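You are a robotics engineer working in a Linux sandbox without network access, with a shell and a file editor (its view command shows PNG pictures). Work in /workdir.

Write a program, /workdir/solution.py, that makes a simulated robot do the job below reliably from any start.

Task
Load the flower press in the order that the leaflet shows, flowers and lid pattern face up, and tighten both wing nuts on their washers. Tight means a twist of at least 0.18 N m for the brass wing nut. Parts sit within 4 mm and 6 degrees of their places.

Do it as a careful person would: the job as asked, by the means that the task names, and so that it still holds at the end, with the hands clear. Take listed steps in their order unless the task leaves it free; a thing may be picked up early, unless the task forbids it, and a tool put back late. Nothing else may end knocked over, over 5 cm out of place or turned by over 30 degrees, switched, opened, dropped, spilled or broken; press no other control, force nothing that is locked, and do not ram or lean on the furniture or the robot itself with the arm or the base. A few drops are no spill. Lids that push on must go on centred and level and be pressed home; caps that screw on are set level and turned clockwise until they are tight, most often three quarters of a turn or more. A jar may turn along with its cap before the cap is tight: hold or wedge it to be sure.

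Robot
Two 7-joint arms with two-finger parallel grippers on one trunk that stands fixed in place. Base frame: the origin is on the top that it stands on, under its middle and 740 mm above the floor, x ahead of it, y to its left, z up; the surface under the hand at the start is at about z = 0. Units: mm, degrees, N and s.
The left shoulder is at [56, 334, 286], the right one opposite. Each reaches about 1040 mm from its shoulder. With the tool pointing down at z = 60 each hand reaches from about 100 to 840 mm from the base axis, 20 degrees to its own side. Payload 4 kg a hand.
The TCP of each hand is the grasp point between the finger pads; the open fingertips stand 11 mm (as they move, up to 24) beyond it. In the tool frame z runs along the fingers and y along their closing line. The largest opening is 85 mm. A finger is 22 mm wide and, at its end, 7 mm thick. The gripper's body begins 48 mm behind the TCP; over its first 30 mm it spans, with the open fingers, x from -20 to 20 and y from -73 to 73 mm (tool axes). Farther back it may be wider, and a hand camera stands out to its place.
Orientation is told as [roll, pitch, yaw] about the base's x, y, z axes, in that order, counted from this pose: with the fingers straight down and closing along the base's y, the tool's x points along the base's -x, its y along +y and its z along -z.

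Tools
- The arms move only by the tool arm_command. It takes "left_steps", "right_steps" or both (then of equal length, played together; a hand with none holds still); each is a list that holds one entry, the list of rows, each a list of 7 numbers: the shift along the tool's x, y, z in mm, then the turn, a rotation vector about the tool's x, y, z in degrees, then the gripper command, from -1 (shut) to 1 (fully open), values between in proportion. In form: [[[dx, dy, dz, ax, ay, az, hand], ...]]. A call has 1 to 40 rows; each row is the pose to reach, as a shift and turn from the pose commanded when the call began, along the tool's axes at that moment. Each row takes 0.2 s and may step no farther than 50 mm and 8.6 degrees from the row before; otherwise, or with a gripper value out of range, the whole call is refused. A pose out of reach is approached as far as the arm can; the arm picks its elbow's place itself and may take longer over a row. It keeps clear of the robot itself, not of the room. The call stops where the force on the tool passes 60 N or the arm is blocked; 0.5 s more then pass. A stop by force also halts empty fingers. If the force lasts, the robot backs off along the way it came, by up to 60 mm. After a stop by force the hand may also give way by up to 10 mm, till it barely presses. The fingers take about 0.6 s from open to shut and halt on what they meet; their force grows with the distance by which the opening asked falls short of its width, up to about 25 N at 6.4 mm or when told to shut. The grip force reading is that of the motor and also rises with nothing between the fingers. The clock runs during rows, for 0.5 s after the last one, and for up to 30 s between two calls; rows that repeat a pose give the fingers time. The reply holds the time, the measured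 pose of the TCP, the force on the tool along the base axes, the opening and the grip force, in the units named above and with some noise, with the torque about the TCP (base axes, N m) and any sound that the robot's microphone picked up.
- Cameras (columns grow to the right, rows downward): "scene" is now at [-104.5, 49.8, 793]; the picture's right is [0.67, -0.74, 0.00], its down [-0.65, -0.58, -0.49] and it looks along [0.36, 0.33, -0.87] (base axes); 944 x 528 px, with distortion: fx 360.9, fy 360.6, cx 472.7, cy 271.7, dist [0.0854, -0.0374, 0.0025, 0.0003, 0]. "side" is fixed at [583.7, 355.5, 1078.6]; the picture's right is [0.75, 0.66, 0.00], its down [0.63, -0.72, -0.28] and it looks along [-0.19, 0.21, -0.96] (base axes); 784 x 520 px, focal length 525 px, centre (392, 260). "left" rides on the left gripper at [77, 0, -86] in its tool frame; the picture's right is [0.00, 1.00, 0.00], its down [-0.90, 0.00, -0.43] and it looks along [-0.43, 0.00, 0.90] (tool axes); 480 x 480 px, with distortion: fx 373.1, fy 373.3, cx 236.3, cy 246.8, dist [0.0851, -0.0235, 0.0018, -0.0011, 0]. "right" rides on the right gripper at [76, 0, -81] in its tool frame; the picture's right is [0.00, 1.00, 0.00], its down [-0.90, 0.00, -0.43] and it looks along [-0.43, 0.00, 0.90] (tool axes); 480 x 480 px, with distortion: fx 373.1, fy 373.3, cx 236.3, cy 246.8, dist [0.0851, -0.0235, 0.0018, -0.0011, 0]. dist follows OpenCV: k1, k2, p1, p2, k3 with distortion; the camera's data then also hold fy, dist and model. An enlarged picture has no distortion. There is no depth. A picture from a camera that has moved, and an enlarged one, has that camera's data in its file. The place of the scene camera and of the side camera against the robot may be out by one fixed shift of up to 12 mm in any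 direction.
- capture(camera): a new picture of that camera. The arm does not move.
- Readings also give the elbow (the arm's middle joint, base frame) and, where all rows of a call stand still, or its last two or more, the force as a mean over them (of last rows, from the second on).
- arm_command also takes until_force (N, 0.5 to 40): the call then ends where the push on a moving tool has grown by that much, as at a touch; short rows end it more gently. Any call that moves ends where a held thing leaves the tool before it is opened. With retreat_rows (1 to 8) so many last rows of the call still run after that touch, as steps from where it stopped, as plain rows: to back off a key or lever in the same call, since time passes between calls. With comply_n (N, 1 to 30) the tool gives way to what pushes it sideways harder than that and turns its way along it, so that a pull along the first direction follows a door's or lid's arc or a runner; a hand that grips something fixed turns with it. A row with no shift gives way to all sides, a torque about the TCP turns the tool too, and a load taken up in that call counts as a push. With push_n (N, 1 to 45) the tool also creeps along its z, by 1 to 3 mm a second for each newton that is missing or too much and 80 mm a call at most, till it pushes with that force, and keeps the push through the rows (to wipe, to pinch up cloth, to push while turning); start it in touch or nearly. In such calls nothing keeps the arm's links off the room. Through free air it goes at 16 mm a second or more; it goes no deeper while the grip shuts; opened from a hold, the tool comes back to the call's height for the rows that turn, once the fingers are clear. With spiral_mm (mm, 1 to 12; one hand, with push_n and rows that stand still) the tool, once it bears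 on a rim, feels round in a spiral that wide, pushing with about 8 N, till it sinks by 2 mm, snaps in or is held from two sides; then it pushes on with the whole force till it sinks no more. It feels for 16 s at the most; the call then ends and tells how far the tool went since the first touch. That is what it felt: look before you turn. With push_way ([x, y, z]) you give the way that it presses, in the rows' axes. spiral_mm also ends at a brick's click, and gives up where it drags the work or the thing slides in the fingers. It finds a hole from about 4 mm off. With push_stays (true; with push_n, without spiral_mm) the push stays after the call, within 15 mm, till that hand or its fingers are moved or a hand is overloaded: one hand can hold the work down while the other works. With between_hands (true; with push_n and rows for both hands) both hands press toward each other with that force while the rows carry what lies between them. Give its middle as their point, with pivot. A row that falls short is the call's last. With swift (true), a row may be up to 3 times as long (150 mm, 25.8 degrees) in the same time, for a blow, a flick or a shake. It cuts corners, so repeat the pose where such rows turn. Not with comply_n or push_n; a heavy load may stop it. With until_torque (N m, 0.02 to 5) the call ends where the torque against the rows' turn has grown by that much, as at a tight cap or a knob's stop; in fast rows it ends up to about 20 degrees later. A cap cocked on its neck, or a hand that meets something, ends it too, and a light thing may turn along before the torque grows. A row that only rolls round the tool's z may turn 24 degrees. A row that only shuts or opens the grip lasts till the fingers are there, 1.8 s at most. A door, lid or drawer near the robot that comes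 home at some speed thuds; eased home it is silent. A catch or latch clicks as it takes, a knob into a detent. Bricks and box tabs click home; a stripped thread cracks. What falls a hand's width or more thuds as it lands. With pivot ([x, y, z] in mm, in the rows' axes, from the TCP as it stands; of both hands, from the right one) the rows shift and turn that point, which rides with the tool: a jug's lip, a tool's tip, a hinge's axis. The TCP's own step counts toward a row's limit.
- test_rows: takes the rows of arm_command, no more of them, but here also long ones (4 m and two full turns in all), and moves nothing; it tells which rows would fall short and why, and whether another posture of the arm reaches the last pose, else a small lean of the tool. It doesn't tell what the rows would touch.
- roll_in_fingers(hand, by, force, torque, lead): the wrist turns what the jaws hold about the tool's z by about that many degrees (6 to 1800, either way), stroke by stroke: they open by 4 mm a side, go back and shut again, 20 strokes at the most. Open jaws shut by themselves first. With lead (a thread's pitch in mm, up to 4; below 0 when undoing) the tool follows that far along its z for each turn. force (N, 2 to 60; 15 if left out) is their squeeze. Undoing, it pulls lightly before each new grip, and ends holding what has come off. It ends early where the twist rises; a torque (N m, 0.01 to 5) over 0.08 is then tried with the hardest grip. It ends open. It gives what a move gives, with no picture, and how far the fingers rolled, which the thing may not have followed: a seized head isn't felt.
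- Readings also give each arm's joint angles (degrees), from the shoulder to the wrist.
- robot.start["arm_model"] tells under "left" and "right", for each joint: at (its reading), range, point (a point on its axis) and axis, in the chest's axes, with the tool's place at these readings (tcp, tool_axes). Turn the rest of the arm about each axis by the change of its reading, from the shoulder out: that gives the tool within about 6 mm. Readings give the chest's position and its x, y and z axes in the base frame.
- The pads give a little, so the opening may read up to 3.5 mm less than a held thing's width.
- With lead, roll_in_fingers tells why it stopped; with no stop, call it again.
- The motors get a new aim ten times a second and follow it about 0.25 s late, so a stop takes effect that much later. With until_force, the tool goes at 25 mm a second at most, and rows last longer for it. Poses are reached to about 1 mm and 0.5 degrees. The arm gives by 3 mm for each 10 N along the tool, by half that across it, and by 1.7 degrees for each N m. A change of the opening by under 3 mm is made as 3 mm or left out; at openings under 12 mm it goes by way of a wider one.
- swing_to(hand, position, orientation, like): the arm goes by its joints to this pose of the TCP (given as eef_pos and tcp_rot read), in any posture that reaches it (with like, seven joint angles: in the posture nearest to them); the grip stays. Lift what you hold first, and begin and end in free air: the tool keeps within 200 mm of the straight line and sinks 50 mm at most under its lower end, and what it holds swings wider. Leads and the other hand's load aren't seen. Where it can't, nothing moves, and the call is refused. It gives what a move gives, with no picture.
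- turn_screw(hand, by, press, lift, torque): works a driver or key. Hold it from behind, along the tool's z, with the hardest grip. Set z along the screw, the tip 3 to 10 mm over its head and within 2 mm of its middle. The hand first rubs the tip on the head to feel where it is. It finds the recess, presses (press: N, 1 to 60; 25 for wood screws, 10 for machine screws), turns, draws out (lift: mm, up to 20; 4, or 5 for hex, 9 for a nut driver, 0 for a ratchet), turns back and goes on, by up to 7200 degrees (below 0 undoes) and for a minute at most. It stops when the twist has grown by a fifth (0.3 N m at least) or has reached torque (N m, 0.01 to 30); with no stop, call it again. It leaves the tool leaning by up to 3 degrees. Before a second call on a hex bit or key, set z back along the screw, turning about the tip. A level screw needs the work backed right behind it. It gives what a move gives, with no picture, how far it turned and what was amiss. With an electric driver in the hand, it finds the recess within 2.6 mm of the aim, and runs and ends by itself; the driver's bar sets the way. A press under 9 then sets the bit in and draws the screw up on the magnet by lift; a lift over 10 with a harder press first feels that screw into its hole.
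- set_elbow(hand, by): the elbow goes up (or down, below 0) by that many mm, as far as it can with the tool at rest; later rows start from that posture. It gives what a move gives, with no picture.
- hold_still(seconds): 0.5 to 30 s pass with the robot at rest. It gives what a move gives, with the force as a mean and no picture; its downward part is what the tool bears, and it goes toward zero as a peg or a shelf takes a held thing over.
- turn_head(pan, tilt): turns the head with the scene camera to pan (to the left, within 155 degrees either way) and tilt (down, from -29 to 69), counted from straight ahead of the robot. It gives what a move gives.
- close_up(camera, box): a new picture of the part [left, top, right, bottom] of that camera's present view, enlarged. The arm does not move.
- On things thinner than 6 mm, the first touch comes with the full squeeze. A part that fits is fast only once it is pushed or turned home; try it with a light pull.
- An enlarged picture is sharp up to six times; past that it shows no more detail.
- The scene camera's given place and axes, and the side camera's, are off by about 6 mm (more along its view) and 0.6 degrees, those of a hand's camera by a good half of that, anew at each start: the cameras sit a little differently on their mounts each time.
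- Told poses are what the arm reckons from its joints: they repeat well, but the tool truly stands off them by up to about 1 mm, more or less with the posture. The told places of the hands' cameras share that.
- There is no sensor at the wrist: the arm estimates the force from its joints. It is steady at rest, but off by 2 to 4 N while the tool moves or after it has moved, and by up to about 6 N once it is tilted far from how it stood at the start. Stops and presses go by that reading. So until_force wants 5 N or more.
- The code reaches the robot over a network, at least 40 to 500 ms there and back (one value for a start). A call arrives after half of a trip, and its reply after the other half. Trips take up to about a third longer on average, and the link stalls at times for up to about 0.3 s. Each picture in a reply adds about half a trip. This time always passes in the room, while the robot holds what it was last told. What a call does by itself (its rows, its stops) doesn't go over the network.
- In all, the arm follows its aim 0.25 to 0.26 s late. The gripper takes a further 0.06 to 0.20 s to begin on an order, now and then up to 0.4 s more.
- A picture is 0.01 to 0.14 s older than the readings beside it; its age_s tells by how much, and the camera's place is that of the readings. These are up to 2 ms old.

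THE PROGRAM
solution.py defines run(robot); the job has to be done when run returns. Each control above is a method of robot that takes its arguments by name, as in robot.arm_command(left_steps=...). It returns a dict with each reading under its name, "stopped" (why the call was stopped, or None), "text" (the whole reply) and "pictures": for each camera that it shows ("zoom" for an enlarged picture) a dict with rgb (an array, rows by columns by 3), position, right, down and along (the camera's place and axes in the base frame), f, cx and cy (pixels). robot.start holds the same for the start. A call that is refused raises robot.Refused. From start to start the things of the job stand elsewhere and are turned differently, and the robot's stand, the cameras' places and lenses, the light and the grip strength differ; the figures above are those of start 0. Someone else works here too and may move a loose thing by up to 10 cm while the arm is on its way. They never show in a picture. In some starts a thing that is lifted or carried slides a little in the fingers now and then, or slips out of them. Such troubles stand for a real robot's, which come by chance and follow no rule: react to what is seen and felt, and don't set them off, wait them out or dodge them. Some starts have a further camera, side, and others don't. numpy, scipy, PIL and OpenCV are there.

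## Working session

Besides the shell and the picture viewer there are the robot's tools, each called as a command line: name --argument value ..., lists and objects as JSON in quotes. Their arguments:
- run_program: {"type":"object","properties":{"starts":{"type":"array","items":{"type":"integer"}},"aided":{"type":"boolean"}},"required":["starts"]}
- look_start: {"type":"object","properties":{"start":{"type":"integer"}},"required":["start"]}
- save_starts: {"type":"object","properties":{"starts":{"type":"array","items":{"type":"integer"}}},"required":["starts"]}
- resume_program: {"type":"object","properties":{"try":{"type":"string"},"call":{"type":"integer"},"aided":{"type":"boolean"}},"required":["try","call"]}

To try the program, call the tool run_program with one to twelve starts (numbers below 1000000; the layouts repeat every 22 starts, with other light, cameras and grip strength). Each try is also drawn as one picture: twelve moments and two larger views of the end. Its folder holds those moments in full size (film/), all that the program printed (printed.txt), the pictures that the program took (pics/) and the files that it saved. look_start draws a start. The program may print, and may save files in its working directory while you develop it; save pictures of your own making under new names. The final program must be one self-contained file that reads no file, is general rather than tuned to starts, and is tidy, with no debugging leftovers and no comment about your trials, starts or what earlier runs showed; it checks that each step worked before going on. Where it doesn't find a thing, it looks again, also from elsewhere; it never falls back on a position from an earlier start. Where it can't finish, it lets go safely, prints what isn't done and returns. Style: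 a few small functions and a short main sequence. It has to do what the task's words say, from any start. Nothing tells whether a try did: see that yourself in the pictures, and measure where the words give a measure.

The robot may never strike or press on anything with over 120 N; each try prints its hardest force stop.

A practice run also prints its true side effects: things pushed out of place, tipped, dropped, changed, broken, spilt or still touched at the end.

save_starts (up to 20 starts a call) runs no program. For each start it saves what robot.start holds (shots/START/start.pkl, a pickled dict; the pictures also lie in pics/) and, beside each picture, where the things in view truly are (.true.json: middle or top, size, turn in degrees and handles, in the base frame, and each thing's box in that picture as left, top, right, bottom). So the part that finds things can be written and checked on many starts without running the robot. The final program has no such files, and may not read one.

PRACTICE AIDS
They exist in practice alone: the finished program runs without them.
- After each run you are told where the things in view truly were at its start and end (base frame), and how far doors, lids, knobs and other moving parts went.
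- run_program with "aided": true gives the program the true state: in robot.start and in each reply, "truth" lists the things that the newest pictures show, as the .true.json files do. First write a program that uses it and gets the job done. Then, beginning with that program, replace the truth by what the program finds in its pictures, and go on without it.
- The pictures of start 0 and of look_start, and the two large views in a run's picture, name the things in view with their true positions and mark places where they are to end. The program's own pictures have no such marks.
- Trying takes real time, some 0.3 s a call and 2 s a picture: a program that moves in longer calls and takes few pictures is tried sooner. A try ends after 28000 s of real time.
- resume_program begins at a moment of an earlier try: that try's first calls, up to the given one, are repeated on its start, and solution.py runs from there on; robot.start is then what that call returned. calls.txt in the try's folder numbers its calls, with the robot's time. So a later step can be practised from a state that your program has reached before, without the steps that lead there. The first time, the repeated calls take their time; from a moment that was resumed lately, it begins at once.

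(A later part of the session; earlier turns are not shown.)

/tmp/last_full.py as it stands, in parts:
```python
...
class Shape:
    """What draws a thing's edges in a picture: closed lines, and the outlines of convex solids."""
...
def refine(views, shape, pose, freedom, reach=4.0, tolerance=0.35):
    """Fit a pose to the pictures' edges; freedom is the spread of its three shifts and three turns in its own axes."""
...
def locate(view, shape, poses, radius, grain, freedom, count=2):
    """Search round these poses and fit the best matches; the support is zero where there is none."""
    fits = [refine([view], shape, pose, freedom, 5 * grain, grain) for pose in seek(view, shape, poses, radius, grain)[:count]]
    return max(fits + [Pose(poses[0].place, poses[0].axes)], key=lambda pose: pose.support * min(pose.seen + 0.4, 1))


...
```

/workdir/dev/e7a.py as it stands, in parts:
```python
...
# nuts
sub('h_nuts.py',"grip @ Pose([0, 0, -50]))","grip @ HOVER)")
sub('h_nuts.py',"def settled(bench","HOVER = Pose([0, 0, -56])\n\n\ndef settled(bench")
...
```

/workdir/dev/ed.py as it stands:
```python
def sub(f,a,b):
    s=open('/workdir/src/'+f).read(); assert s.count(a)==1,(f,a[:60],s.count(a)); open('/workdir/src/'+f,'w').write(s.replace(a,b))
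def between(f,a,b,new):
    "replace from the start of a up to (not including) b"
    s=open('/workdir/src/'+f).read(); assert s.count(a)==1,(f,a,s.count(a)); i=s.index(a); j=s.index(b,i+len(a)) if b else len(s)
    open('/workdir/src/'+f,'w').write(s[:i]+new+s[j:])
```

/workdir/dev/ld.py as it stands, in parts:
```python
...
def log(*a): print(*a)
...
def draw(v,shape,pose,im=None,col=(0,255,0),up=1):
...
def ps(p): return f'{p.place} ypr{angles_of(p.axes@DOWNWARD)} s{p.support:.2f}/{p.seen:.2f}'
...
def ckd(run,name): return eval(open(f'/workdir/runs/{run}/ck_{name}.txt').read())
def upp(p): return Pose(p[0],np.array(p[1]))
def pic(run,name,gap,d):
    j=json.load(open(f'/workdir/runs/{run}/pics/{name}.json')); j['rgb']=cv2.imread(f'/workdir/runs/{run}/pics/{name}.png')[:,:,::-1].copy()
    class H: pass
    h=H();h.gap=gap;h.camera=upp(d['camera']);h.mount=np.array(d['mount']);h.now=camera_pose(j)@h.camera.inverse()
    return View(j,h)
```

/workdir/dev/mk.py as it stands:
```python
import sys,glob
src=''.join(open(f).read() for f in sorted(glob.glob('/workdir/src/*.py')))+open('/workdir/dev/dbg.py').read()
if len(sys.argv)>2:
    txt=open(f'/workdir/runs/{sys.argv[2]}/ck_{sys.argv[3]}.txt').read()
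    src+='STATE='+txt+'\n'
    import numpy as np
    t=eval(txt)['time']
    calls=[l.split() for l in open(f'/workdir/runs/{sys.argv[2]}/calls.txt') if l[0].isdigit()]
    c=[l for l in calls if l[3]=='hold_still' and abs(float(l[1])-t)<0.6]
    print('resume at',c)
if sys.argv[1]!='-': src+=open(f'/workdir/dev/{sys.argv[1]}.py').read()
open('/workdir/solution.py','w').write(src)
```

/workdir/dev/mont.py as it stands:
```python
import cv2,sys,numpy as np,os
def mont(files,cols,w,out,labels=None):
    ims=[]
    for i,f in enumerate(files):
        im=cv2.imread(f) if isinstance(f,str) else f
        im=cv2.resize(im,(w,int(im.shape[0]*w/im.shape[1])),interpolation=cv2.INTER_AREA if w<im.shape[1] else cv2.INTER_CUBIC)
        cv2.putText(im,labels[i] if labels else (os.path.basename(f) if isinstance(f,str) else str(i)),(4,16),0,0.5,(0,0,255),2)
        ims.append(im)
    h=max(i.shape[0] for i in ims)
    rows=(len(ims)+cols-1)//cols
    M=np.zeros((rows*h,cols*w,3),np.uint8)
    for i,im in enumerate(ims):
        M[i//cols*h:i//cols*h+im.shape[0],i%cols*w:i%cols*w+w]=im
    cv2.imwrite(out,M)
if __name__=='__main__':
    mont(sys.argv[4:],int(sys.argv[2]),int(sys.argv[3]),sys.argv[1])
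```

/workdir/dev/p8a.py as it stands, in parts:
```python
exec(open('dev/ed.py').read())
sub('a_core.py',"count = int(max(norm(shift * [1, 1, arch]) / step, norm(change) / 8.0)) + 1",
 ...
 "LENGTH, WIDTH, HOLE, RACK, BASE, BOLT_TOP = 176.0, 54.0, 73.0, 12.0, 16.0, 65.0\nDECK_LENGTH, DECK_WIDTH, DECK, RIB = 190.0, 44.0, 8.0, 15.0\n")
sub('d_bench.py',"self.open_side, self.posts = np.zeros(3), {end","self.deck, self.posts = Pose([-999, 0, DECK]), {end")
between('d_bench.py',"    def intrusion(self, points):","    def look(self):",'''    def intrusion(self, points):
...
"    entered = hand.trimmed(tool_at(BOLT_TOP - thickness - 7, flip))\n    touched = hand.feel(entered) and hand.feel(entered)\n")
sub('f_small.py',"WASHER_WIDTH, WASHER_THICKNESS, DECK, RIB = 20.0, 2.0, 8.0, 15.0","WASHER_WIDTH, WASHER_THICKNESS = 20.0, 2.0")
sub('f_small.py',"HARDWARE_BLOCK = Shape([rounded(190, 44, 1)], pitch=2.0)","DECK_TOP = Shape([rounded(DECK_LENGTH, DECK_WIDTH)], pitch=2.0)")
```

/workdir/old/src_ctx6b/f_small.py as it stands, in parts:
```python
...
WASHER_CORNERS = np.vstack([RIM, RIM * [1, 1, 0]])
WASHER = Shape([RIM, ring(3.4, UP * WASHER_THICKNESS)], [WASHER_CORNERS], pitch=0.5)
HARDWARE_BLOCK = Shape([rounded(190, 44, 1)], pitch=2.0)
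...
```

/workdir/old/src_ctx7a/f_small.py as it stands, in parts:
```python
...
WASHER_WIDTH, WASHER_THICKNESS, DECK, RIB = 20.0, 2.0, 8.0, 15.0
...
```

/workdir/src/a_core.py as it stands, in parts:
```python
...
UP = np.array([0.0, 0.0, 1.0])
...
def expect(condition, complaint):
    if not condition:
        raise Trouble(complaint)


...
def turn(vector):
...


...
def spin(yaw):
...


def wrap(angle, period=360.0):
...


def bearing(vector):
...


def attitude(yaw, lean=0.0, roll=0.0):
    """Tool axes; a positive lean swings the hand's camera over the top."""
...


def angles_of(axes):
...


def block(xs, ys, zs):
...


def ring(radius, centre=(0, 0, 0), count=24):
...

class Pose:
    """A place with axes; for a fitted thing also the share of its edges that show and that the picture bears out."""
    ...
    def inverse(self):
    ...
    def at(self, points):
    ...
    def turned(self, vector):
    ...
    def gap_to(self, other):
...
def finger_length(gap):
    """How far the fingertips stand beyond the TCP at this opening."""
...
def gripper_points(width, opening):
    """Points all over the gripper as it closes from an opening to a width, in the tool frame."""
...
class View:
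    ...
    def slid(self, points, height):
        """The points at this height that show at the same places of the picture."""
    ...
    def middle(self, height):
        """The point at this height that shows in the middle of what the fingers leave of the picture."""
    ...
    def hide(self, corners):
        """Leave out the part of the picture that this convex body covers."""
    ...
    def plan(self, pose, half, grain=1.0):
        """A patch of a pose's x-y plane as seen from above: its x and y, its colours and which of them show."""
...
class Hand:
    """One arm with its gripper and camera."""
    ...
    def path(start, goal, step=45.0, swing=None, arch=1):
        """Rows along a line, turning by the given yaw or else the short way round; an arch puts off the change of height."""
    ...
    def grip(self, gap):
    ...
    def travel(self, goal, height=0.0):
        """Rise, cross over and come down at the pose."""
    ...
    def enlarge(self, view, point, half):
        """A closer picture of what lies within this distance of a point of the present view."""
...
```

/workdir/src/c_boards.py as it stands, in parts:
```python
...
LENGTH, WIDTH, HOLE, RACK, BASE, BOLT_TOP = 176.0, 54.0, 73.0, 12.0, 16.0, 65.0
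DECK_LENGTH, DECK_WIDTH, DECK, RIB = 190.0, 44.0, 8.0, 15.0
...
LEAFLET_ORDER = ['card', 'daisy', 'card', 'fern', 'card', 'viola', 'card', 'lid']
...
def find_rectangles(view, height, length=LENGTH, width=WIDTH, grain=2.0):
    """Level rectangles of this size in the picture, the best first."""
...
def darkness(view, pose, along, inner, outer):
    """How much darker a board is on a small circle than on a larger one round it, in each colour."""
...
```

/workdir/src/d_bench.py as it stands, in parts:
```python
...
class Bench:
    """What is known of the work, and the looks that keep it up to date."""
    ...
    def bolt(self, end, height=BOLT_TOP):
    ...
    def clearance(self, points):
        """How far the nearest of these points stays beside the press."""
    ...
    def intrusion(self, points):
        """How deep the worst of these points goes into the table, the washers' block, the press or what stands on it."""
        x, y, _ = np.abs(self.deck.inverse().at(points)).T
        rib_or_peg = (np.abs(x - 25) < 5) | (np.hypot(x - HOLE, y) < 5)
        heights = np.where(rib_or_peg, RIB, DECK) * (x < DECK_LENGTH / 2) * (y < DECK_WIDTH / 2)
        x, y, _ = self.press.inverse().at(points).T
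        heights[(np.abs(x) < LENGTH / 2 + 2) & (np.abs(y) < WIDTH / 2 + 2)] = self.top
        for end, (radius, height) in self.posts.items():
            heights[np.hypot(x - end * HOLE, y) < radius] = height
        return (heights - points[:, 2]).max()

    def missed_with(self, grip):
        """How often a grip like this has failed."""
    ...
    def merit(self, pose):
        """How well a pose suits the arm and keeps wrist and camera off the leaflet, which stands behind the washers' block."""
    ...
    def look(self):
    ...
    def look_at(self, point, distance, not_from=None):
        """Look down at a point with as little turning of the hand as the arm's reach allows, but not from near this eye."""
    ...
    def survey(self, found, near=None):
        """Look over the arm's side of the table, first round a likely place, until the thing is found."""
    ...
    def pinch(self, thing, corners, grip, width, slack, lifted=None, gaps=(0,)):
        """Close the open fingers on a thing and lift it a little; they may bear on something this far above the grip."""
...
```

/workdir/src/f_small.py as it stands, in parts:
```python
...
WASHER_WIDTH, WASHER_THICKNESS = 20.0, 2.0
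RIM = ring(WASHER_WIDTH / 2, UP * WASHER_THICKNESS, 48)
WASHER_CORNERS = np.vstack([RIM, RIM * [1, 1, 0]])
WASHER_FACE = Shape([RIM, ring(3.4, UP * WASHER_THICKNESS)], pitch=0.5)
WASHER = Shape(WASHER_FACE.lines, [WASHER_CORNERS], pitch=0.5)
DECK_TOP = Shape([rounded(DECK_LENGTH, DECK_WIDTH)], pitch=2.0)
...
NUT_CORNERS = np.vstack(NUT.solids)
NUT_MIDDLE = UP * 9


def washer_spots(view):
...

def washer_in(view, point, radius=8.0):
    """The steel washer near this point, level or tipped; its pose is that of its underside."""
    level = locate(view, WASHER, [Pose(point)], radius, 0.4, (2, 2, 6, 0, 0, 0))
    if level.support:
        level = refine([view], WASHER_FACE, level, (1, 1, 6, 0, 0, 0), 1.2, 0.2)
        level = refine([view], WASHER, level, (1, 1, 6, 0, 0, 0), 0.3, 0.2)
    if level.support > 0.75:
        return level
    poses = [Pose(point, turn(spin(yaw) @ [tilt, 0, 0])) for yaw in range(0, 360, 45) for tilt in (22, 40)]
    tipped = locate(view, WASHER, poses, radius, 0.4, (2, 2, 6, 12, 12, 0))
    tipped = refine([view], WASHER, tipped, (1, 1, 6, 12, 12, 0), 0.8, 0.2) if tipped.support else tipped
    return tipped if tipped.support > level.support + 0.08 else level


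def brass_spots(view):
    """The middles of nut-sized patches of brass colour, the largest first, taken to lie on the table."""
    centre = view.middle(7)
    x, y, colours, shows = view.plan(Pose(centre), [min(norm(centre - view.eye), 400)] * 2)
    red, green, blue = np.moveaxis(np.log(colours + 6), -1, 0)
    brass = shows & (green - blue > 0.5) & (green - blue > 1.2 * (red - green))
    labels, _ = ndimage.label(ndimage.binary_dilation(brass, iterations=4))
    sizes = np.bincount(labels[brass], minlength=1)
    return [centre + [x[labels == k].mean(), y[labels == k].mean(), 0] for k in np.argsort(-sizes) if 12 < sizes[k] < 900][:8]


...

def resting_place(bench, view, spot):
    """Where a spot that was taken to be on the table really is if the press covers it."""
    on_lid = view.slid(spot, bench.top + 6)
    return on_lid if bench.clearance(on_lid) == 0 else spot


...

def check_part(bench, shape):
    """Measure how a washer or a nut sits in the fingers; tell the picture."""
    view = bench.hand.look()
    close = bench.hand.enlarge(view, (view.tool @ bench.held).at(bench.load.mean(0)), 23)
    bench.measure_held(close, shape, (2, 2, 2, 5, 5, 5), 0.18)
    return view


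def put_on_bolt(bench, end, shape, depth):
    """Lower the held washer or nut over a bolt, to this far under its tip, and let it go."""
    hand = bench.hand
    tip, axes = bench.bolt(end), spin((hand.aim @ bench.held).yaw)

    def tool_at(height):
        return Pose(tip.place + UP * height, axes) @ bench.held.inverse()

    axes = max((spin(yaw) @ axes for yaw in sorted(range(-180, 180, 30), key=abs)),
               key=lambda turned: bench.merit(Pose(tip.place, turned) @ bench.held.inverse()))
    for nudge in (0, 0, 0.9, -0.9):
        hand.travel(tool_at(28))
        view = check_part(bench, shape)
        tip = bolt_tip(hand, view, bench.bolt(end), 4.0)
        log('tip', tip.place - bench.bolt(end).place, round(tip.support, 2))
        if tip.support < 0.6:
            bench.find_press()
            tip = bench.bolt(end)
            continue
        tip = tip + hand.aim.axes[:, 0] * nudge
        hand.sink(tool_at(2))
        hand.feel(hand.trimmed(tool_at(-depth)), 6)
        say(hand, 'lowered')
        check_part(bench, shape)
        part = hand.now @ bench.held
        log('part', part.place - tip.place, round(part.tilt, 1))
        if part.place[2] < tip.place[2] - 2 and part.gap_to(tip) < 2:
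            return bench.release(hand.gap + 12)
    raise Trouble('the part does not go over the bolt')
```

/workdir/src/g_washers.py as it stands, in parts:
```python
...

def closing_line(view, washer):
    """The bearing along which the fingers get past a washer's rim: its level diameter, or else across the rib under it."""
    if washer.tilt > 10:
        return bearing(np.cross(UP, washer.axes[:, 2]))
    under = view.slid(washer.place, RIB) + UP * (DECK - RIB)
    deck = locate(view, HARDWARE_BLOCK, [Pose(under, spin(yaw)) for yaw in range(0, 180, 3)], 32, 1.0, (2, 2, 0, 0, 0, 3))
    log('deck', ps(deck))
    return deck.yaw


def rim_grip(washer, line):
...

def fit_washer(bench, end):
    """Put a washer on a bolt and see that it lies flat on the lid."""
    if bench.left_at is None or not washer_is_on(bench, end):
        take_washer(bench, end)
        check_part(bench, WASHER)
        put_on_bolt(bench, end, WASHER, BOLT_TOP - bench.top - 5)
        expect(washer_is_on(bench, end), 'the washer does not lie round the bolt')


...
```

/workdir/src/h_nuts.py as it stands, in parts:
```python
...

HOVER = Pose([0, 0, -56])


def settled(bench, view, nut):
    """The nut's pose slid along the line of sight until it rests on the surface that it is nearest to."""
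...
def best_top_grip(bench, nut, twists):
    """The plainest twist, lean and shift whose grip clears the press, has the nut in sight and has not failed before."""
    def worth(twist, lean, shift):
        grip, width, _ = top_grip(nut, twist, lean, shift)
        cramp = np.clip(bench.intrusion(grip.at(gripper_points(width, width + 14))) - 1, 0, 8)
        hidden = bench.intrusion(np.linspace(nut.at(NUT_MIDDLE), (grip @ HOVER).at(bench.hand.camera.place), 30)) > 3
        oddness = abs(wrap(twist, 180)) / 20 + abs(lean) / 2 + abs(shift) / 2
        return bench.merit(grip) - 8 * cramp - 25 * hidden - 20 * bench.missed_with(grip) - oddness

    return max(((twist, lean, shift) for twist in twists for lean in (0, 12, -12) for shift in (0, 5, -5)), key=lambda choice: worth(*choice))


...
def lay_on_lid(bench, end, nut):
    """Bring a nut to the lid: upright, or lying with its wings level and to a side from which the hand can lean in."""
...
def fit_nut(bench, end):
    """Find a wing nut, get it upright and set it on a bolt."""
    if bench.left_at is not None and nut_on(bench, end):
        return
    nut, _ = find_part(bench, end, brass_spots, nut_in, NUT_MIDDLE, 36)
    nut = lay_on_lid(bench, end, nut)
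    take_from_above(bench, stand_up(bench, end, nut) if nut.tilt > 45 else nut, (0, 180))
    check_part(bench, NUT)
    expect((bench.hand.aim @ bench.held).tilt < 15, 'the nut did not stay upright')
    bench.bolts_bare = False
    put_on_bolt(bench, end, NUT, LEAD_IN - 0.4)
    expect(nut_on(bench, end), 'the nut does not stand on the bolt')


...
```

View /workdir/view/a.png

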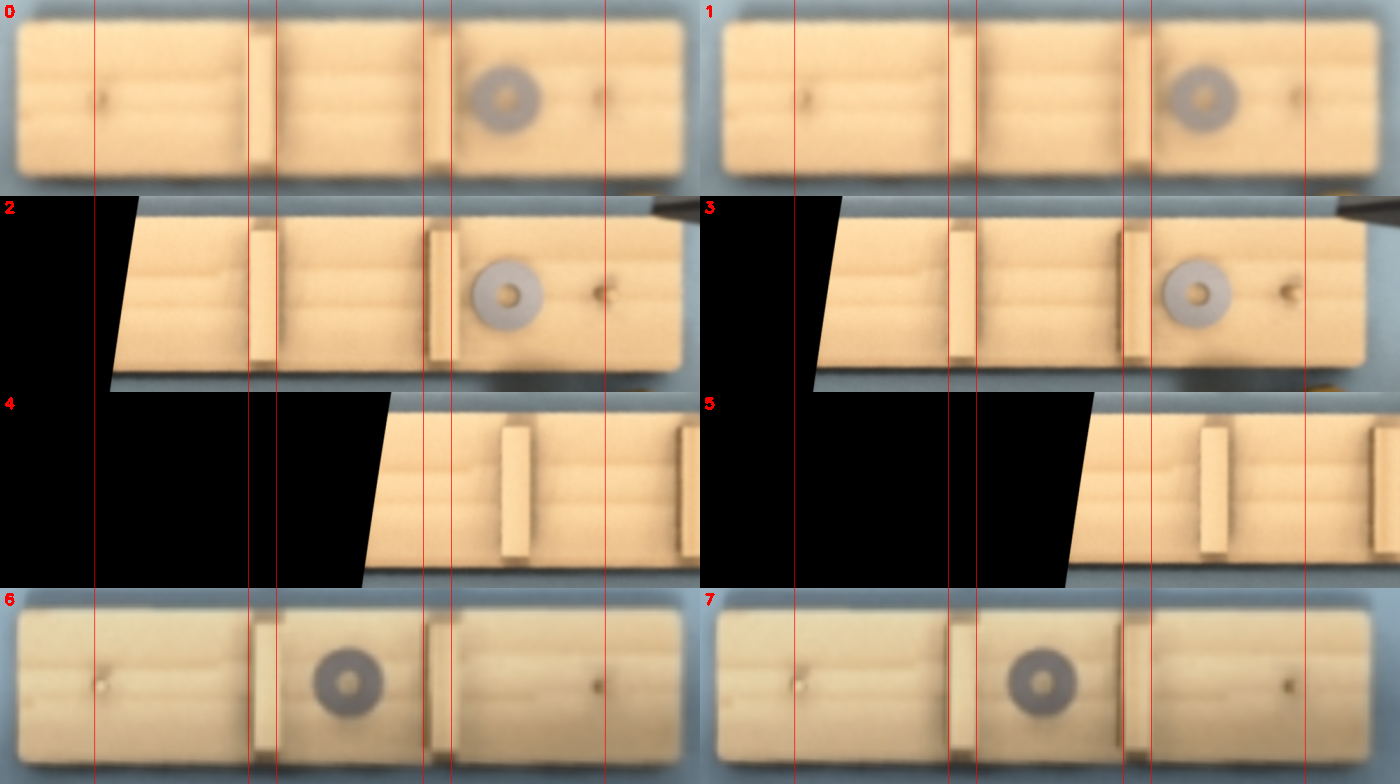

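```bash
cd /workdir && cat > dev/p8b.py <<'E'
exec(open('dev/ed.py').read())
sub('d_bench.py',"np.hypot(x - HOLE, y) < 5","np.hypot(x - 71, y) < 5")
between('f_small.py',"def washer_in(view","def brass_spots",'''def washer_in(view, point, radius=8.0):
    """The steel washer that lies level or tipped near this point of a surface; its pose is that of its underside."""
    level = locate(view, WASHER, [Pose(point)], radius, 0.4, (2, 2, 0, 0, 0, 0))
    if level.support:
        level = refine([view], WASHER, level, (1, 1, 0, 0, 0, 0), 0.4, 0.2)
    if level.support > 0.75:
        return level
    poses = [Pose(view.slid(point, point[2] + tilt / 6), turn(spin(yaw) @ [tilt, 0, 0])) for yaw in range(0, 360, 45) for tilt in (22, 40)]
    tipped = locate(view, WASHER, poses, radius, 0.4, (2, 2, 0, 12, 12, 0))
    tipped = refine([view], WASHER, tipped, (1, 1, 0, 12, 12, 0), 0.8, 0.2) if tipped.support else tipped
    return tipped if tipped.support > level.support + 0.08 else level


''')
between('f_small.py',"def resting_place(","def check_part",'''def note_deck(bench, view):
    """Note where the washers' block stands if all of it shows; its y axis points away from the leaflet."""
    for rough in find_rectangles(view, DECK, DECK_LENGTH, DECK_WIDTH)[:4]:
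        deck = refine([view], DECK_TOP, rough, (4, 4, 0, 0, 0, 3), 5, 0.8)
        if deck.support > 0.88 and deck.seen > 0.9:
            bench.deck = deck.turned(UP * 180 * (deck.inverse().at(bench.press.place)[1] < 0))
            log('deck', ps(deck))


def resting_place(bench, view, spot, height=0.0):
    """The point on a spot's line of sight that lies this far over the lid, a rib, the washers' block or the table."""
    places = (view.slid(spot, level + height) for level in (bench.top, RIB, DECK, 0))
    return next(place for place in places if bench.intrusion(place[None] - UP * height) > -0.1)


def find_part(bench, end, spots_in, part_in, middle, half):
    """Search for a washer or nut for this bolt.

    It has to show at one place from two sides, which its likeness on the leaflet does not."""
    def part_at(view, spot):
        place = resting_place(bench, view, spot, middle[2] * 0.7)
        part = part_in(bench.hand.enlarge(view, place, half), place)
        log('part?', place, ps(part))
        return part

    def found(view):
        note_deck(bench, view)
        part = Pose(UP)
        for spot in sorted(spots_in(view), key=bench.clearance):
            if part.support < 0.7 and bench.bolt(-end).gap_to(Pose(view.slid(spot, bench.top + middle[2]))) > 15:
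                part = max(part, part_at(view, spot), key=lambda pose: pose.support)
        if part.support < 0.55:
            return None
        view = bench.look_at(part.at(middle), 450, view.eye)
        note_deck(bench, view)
        again = part_at(view, part.at(middle))
        return again if again.support > 0.72 and again.gap_to(part) < 11 and again.place[2] < BOLT_TOP + 15 else None

    return bench.survey(found, bench.press.place if bench.left_at is None else np.append(bench.left_at[:2], 10))


def close_look(bench, point, half):
    """An enlarged picture round a point, less what the press hides of it."""
    close = bench.hand.enlarge(bench.hand.look(), point, half)
    if 0 < bench.clearance(point) < 45:
        along = np.clip(bench.press.inverse().at(point)[0] + np.array([-45, 45]), -89, 89)
        close.hide(bench.press.at(block(along, [-28, 28], [BASE, bench.top + 1])))
    return close


def grip_worth(bench, grip, width, middle, play):
    """How well a grip suits the arm, clears the work within some play, has the part in sight and differs from failed ones."""
    cramp = np.clip(bench.intrusion(grip.at(gripper_points(width, width + 14))) - play, 0, 8)
    hidden = bench.intrusion(np.linspace(middle, (grip @ HOVER).at(bench.hand.camera.place), 30)) > 3
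    return bench.merit(grip) - 8 * cramp - 25 * hidden - 14 * bench.missed_with(grip)


''')
sub('f_small.py',"NUT_MIDDLE = UP * 9\n","NUT_MIDDLE = UP * 9\nHOVER = Pose([0, 0, -56])\n")
sub('h_nuts.py',"HOVER = Pose([0, 0, -56])\n\n\n","")
sub('f_small.py',"""        hand.travel(tool_at(28))
""","""        yaw, lean, _ = angles_of(tool_at(0).axes)
        hand.travel(tool_at(28) + spin(yaw)[:, 0] * lean / 1.8)
""")
between('h_nuts.py',"        cramp = np.clip(bench.intrusion(grip.at(gripper_points(width, width + 14))) - 1, 0, 8)","    return max(((twist",
"""        return grip_worth(bench, grip, width, nut.at(NUT_MIDDLE), 1) - abs(wrap(twist, 180)) / 20 - abs(lean) / 2 - abs(shift) / 2

""")
sub('h_nuts.py',"nut, _ = find_part(bench, end, brass_spots, nut_in, NUT_MIDDLE, 36)\n    nut = lay_on_lid(bench, end, nut)","nut = lay_on_lid(bench, end, find_part(bench, end, brass_spots, nut_in, NUT_MIDDLE, 36))")
between('g_washers.py',"def closing_line(","def fit_washer",'''def rim_grip(washer, yaw, lean):
    """A grip on a washer's rim: upright and well under it, or leaning, so that the fingertips' corners get down to it."""
    corner = [-2, 0, -1.8 - 2.2 * (washer.tilt > 10)] if lean else [11, 0, -4]
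    return Pose(washer.place, spin(yaw)) @ Pose(corner, attitude(0, lean)) @ Pose([11, 0, -finger_length(WASHER_WIDTH)])


def best_rim_grip(bench, washer):
    """The yaw and lean of the plainest grip: upright only across the rib under a washer, and along a level diameter."""
    def worth(yaw, lean):
        return grip_worth(bench, rim_grip(washer, yaw, lean), WASHER_WIDTH, washer.at(UP * 2), 2.5) - lean / 2

    tipped = washer.tilt > 10
    yaws = bearing(washer.axes[:, 2]) + np.array([0, 180]) if tipped else bench.deck.yaw + np.arange(0, 360, 15)
    choices = [(yaw, lean) for yaw in yaws for lean in (32, 46, 61)]
    choices += [(bench.deck.yaw + across, 0) for across in (90, 270) if not tipped and abs(washer.place[2] - RIB) < 1]
    return max(choices, key=lambda choice: worth(*choice))


def take_washer(bench, end):
    """Find a washer, measure it from close by and take it by its rim."""
    bench.hand.grip(WASHER_WIDTH + 12)
    washer = find_part(bench, end, washer_spots, washer_in, UP * 0, 22)
    for _ in range(2):
        yaw, lean = best_rim_grip(bench, washer)
        bench.hand.travel(rim_grip(washer, yaw, lean) @ HOVER)
        close = close_look(bench, washer.place, 22)
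        washer = washer_in(close, resting_place(bench, close, washer.place), 10)
        log('washer', ps(washer), 'grip', round(wrap(yaw - bench.deck.yaw)), lean, 'on deck', bench.deck.inverse().at(washer.place))
        expect(washer.support > 0.7, 'the washer is not where it was')
        if np.allclose(best_rim_grip(bench, washer), (yaw, lean), atol=8):
            break
    bench.pinch(washer, WASHER_CORNERS, rim_grip(washer, yaw, lean), WASHER_WIDTH, 3.5, gaps=(22, 19, 16) if lean else (0,))


''')
sub('f_small.py',"""WASHER_FACE = Shape([RIM, ring(3.4, UP * WASHER_THICKNESS)], pitch=0.5)
WASHER = Shape(WASHER_FACE.lines, [WASHER_CORNERS], pitch=0.5)""","""WASHER = Shape([RIM, ring(3.4, UP * WASHER_THICKNESS)], [WASHER_CORNERS], pitch=0.5)""")
E
python dev/p8b.py
cat > dev/t52.py <<'E'
# replay all washer zooms of runs: context-height fit
exec(open('dev/ld.py').read())
ims=[]
for run,names,pt in (('037_start0',['658_zoom','661_zoom','666_zoom','669_zoom'],[389,414,8]),('037_start20',['655_zoom','659_zoom'],[421,372,8])):
    d=ckd(run,'left6')
    for n in names:
        v=pic(run,n,32,d)
        for z in (8,0,15):
            p=v.slid(np.array(pt,float),z)
            print(run,n,z,ps(washer_in(v,p)))
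        ims.append(draw(v,WASHER,washer_in(v,v.slid(np.array(pt,float),8))))
mont(ims,3,400,'view/a.png')
E
python dev/t52.py | sed 's/  */ /g'
```

```text
037_start0 658_zoom 8 [389.01 413.1 8. ] ypr[0. 0. 0.] s0.82/1.00
037_start0 658_zoom 0 [387.32 411.75 3.52] ypr[ 0.07 0.74 -1.02] s0.83/1.00
037_start0 658_zoom 15 [391.71 415.22 15. ] ypr[0. 0. 0.] s0.65/1.00
037_start0 661_zoom 8 [388.51 413.75 8. ] ypr[0. 0. 0.] s0.97/1.00
037_start0 661_zoom 0 [387.92 413.71 3.47] ypr[ 0.08 7.86 -0.57] s0.97/1.00
037_start0 661_zoom 15 [389.22 413.75 15. ] ypr[0. 0. 0.] s0.67/1.00
037_start0 666_zoom 8 [389.05 414.9 8. ] ypr[0. 0. 0.] s0.87/1.00
037_start0 666_zoom 0 [390.22 413.28 6.87] ypr[ 6.7 -25.91 -37.97] s0.82/1.00
037_start0 666_zoom 15 [387.22 417.37 15. ] ypr[0. 0. 0.] s0.64/1.00
037_start0 669_zoom 8 [388.44 413.85 8. ] ypr[0. 0. 0.] s0.96/1.00
037_start0 669_zoom 0 [387.86 413.81 3.5 ] ypr[ 0.08 7.88 -0.53] s0.96/1.00
037_start0 669_zoom 15 [389.16 413.86 15. ] ypr[0. 0. 0.] s0.66/1.00
037_start20 655_zoom 8 [417.79 375.72 8. ] ypr[0. 0. 0.] s0.87/1.00
037_start20 655_zoom 0 [418.46 375.01 3.51] ypr[ 0.32 -6.16 -6.3 ] s0.97/1.00
037_start20 655_zoom 15 [416.89 376.57 15. ] ypr[0. 0. 0.] s0.65/1.00
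037_start20 659_zoom 8 [417.37 376.03 8. ] ypr[0. 0. 0.] s0.84/1.00
037_start20 659_zoom 0 [415.55 376.03 3.68] ypr[-0.01 24.41 -0.5 ] s0.81/1.00
037_start20 659_zoom 15 [419.26 376.01 15. ] ypr[0. 0. 0.] s0.59/1.00
```

```bash
cd /workdir && cat > dev/t53.py <<'E'
exec(open('dev/ld.py').read())
rows={}
for run in sorted(os.path.basename(r) for r in glob.glob('runs/03[2467]_*')):
  calls=[l.split() for l in open(f'runs/{run}/calls.txt') if l[0].isdigit()]
  caps=[float(c[1]) for c in calls if c[3]=='capture']
  for k,kind in enumerate(LEAFLET_ORDER):
    if not os.path.exists(f'runs/{run}/ck_left{13-k}.txt'): continue
    d=ckd(run,f'left{13-k}'); press=upp(d['bench']['press'][1]); top=d['bench']['top'][1]
    fs=sorted(glob.glob(f'runs/{run}/pics/*_{d["side"]}.json'),key=lambda f:int(os.path.basename(f).split('_')[0]));fs=fs[len(fs)-len(caps):]
    sel=[f for f,t in zip(fs,caps) if t<d['time']]
    for f in sel[-1:] if (run,kind)!=('037_start7','daisy') else [sel[-5],sel[-3],sel[-1]]:
        v=pic(run,os.path.basename(f)[:-5],68,d)
        x,y,c,shows=v.plan(press+UP*top,(86,24))
        logs=np.log(c+8);border, middle = shows & ((np.abs(y) > 21) | (np.abs(x) > 80)), shows & (np.abs(x) < 50) & (np.abs(y) < 12)
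        if middle.sum()<1500: continue
        g=np.median(logs[border],axis=0);r,gr,b=(logs[middle]-g).T
        rows.setdefault(kind,[]).append([g[2]-g[0],np.percentile(b-gr,80),np.percentile(gr-(r+b)/2,80),np.percentile(r-b,80),np.percentile(r-b,98),np.median([darkness(v, press+UP*top, a, 6, 13.5) for a in (-27, 0, 27)]),np.exp(g).max()-8])
print('ground b-r | viola b-g80 | fern g80 | daisy rb80 | rb98 | lid dark | bright')
for k,v in rows.items():
    v=np.array(v);print(k,len(v));print('  min',v.min(0));print('  med',np.median(v,0));print('  max',v.max(0))
E
python dev/t53.py
```

```text
ground b-r | viola b-g80 | fern g80 | daisy rb80 | rb98 | lid dark | bright
card 96
  min [ -0.64  -0.01  -0.01   0.     0.02  -0.03 160.08]
  med [ -0.52   0.     0.     0.02   0.03   0.   197.61]
  max [ -0.37   0.01   0.02   0.09   0.12   0.1  254.24]
daisy 27
  min [  0.02  -0.03  -0.01   0.02   0.42  -0.13 190.62]
  med [  0.21  -0.     0.     0.23   1.15  -0.01 238.02]
  max [  0.34   0.02   0.01   0.33   1.59   0.   254.75]
fern 24
  min [ -0.23  -0.12   0.35   0.17   0.19   0.13 221.22]
  med [ -0.1   -0.05   0.43   0.25   0.3    0.34 252.17]
  max [  0.04  -0.03   0.45   0.37   0.4    0.45 254.76]
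viola 24
  min [ -0.28   0.55  -0.02  -0.03   0.35  -0.03 207.84]
  med [ -0.12   0.62   0.    -0.     0.58   0.01 247.47]
  max [  0.     0.66   0.02   0.09   0.88   0.14 254.7 ]
lid 23
  min [ -0.63  -0.01  -0.     0.07   0.15   0.44 182.92]
  med [ -0.5    0.01   0.     0.14   0.2    0.54 232.04]
  max [ -0.39   0.05   0.01   0.33   0.41   0.57 254.55]
```

```bash
cd /workdir && cat > dev/p8c.py <<'E'
exec(open('dev/ed.py').read())
between('c_boards.py',"    if ground[2] - ground[0] > -0.33 and np.percentile","    return 'lid' if","""    if np.percentile(green - (red + blue) / 2, 80) > 0.12:
        return 'fern'
    if ground[2] - ground[0] > -0.18:
        return 'daisy' if np.percentile(red - blue, 98) > 0.25 else None
""")
E
python dev/p8c.py
cat > dev/t54.py <<'E'
exec(open('dev/ld.py').read())
for run in ('037_start0','036_start38'):
    d=ckd(run,'left6')
    h=Hand.__new__(Hand);h.side=d['side'];h.sign=1 if h.side=='left' else -1;h.shoulder=np.array(d['shoulder']);h.camera=upp(d['camera'])
    b=Bench(h);b.press=upp(d['bench']['press'][1]);b.top=52.6
    k=Pose([432.9,407,8],spin(170.3)) if run=='037_start0' else Pose([441,-560,8],spin(86.9))
    b.deck=k.turned(UP*180*(k.inverse().at(b.press.place)[1]<0));print(run,'press on deck',b.deck.inverse().at(b.press.place))
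    for p,tilt in (([25,0,7],0),([-25,0,7],0),([0,0,0],0),([41,0,0],0),([-10,8,0],0),([0,35,-8],0),([0,-35,-8],0),([30,-55,-8],0),([0,90,-8],0),([36,0,4],25),([-14,0,4],25)):
        w=b.deck@Pose(p,turn([0,tilt,0]));t=time.time()
        out=[]
        b.misses=[]
        for _ in range(4):
            c=best_rim_grip(b,w);g=rim_grip(w,*c);b.misses.append(g)
            out.append((round(wrap(c[0]-b.deck.yaw)),c[1],round(b.merit(g)),round(b.intrusion(g.at(gripper_points(20,34))),1).item()))
        print(p,tilt,out,round((time.time()-t)/4,2))
    for p in ([0,39,0],[100,0,0],[0,0,52.6],[60,10,52.6]):
        w=b.press@Pose(p);b.misses=[];c=best_rim_grip(b,w);g=rim_grip(w,*c)
        print('press',p,round(wrap(c[0]-b.press.yaw)),c[1],round(b.merit(g)),round(b.intrusion(g.at(gripper_points(20,34))),1))
E
python dev/t54.py
```

```text
037_start0 press on deck [-42.79 187.96  -7.79]
[25, 0, 7] 0 [(-90, 0, 12, -3.0), (-90, 0, 12, -3.0), (135, 32, 12, -4.0), (45, 32, 8, -4.0)] 0.03
[-25, 0, 7] 0 [(-90, 0, 12, -3.0), (-90, 0, 12, -3.0), (135, 32, 12, -4.0), (45, 32, 5, -4.0)] 0.03
[0, 0, 0] 0 [(-15, 32, 10, 1.8), (45, 32, 6, 3.0), (-15, 32, 10, 1.8), (150, 61, 10, 1.8)] 0.02
[41, 0, 0] 0 [(150, 32, 12, 1.8), (150, 32, 12, 1.8), (-165, 32, -6, 1.8), (150, 32, 12, 1.8)] 0.02
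[-10, 8, 0] 0 [(-15, 32, 10, 3.0), (30, 32, -1, 3.0), (-15, 32, 10, 3.0), (165, 61, 5, 3.0)] 0.02
[0, 35, -8] 0 [(90, 46, 12, 2.8), (90, 46, 12, 2.8), (90, 46, 12, 2.8), (90, 46, 12, 2.8)] 0.02
[0, -35, -8] 0 [(60, 32, 12, 1.8), (105, 32, 12, 1.8), (60, 32, 12, 1.8), (105, 32, 12, 1.8)] 0.02
[30, -55, -8] 0 [(60, 32, 12, 1.8), (105, 32, 12, 1.8), (150, 46, 9, 1.8), (60, 32, 12, 1.8)] 0.02
[0, 90, -8] 0 [(75, 32, 12, 44.2), (120, 32, 12, 36.5), (165, 32, 12, 48.4), (75, 32, 12, 44.2)] 0.02
[36, 0, 4] 25 [(0, 32, 5, 1.2), (0, 32, 5, 1.2), (0, 32, 5, 1.2), (-180, 61, -20, 1.2)] 0.0
[-14, 0, 4] 25 [(0, 32, 5, 1.2), (0, 32, 5, 1.2), (0, 32, 5, 1.2), (0, 32, 5, 1.2)] 0.0
press [0, 39, 0] -121 32 12 54.2
press [100, 0, 0] -121 32 12 54.2
press [0, 0, 52.6] -121 32 12 1.6
press [60, 10, 52.6] -31 32 12 1.6
036_start38 press on deck [ -6.98 127.79  -8.08]
[25, 0, 7] 0 [(-90, 0, 12, -3.0), (-90, 0, 12, -3.0), (0, 32, 12, 1.8), (135, 32, 12, -4.0)] 0.02
[-25, 0, 7] 0 [(-90, 0, 12, -3.0), (-90, 0, 12, -3.0), (0, 32, 12, 1.8), (135, 32, 12, -4.0)] 0.02
[0, 0, 0] 0 [(0, 32, 12, 1.8), (135, 32, 12, 3.0), (45, 32, 5, 3.0), (0, 32, 12, 1.8)] 0.02
[41, 0, 0] 0 [(150, 32, 12, 1.8), (-165, 32, 10, 1.8), (150, 32, 12, 1.8), (0, 61, 12, 1.8)] 0.02
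[-10, 8, 0] 0 [(165, 32, 12, 1.8), (30, 32, 12, 3.0), (165, 32, 12, 1.8), (30, 32, 12, 3.0)] 0.02
[0, 35, -8] 0 [(90, 32, 10, 5.1), (90, 32, 10, 5.1), (90, 32, 10, 5.1), (0, 32, 12, 9.8)] 0.02
[0, -35, -8] 0 [(105, 32, 12, 1.8), (105, 32, 12, 1.8), (60, 32, -5, 1.8), (105, 32, 12, 1.8)] 0.02
[30, -55, -8] 0 [(0, 32, 12, 1.8), (90, 32, 12, 1.8), (135, 32, 12, 1.8), (45, 32, 0, 1.8)] 0.02
[0, 90, -8] 0 [(0, 32, 12, 54.4), (105, 32, 12, 54.4), (45, 32, 10, 54.4), (0, 32, 12, 54.4)] 0.02
[36, 0, 4] 25 [(0, 32, 12, 1.2), (0, 32, 12, 1.2), (-180, 61, 2, 1.2), (0, 32, 12, 1.2)] 0.0
[-14, 0, 4] 25 [(0, 32, 12, 1.2), (0, 32, 12, 1.2), (-180, 61, 3, 1.2), (0, 32, 12, 1.2)] 0.0
press [0, 39, 0] -173 32 12 54.5
press [100, 0, 0] -173 32 12 36.6
press [0, 0, 52.6] -173 32 12 1.9
press [60, 10, 52.6] -68 32 12 1.9
```

```bash
cd /workdir && cat > dev/p8d.py <<'E'
exec(open('dev/ed.py').read())
sub('f_small.py',"cramp = np.clip(bench.intrusion(grip.at(gripper_points(width, width + 14))) - play, 0, 8)","cramp = max(bench.intrusion(grip.at(gripper_points(width, width + 14))) - play, 0)")
sub('g_washers.py',"for lean in (32, 46, 61)]","for lean in (32, 46, 61, 70)]")
sub('g_washers.py',"corner = [-2, 0,","corner = [-1.5, 0,")
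E
python dev/p8d.py; python dev/t54.py | grep -E '^press|90, -8'; python dev/mk.py x9; python -c "import ast;ast.parse(open('solution.py').read())"; cp -r src old/src_ctx8a
```

```text
[0, 90, -8] 0 [(-45, 70, -42, 4.3), (-45, 70, -42, 4.3), (-45, 70, -42, 4.3), (-45, 70, -42, 4.3)] 0.03
press [0, 39, 0] 89 70 -22 1.6
press [100, 0, 0] -1 70 1 1.6
press [0, 0, 52.6] -121 32 12 1.6
press [60, 10, 52.6] -31 32 12 1.6
[0, 90, -8] 0 [(90, 32, 11, 44.2), (90, 32, 11, 44.2), (90, 32, 11, 44.2), (90, 32, 11, 44.2)] 0.03
press [0, 39, 0] -83 32 10 34.1
press [100, 0, 0] -8 70 12 33.8
press [0, 0, 52.6] -173 32 12 1.9
press [60, 10, 52.6] -68 32 12 1.9
```

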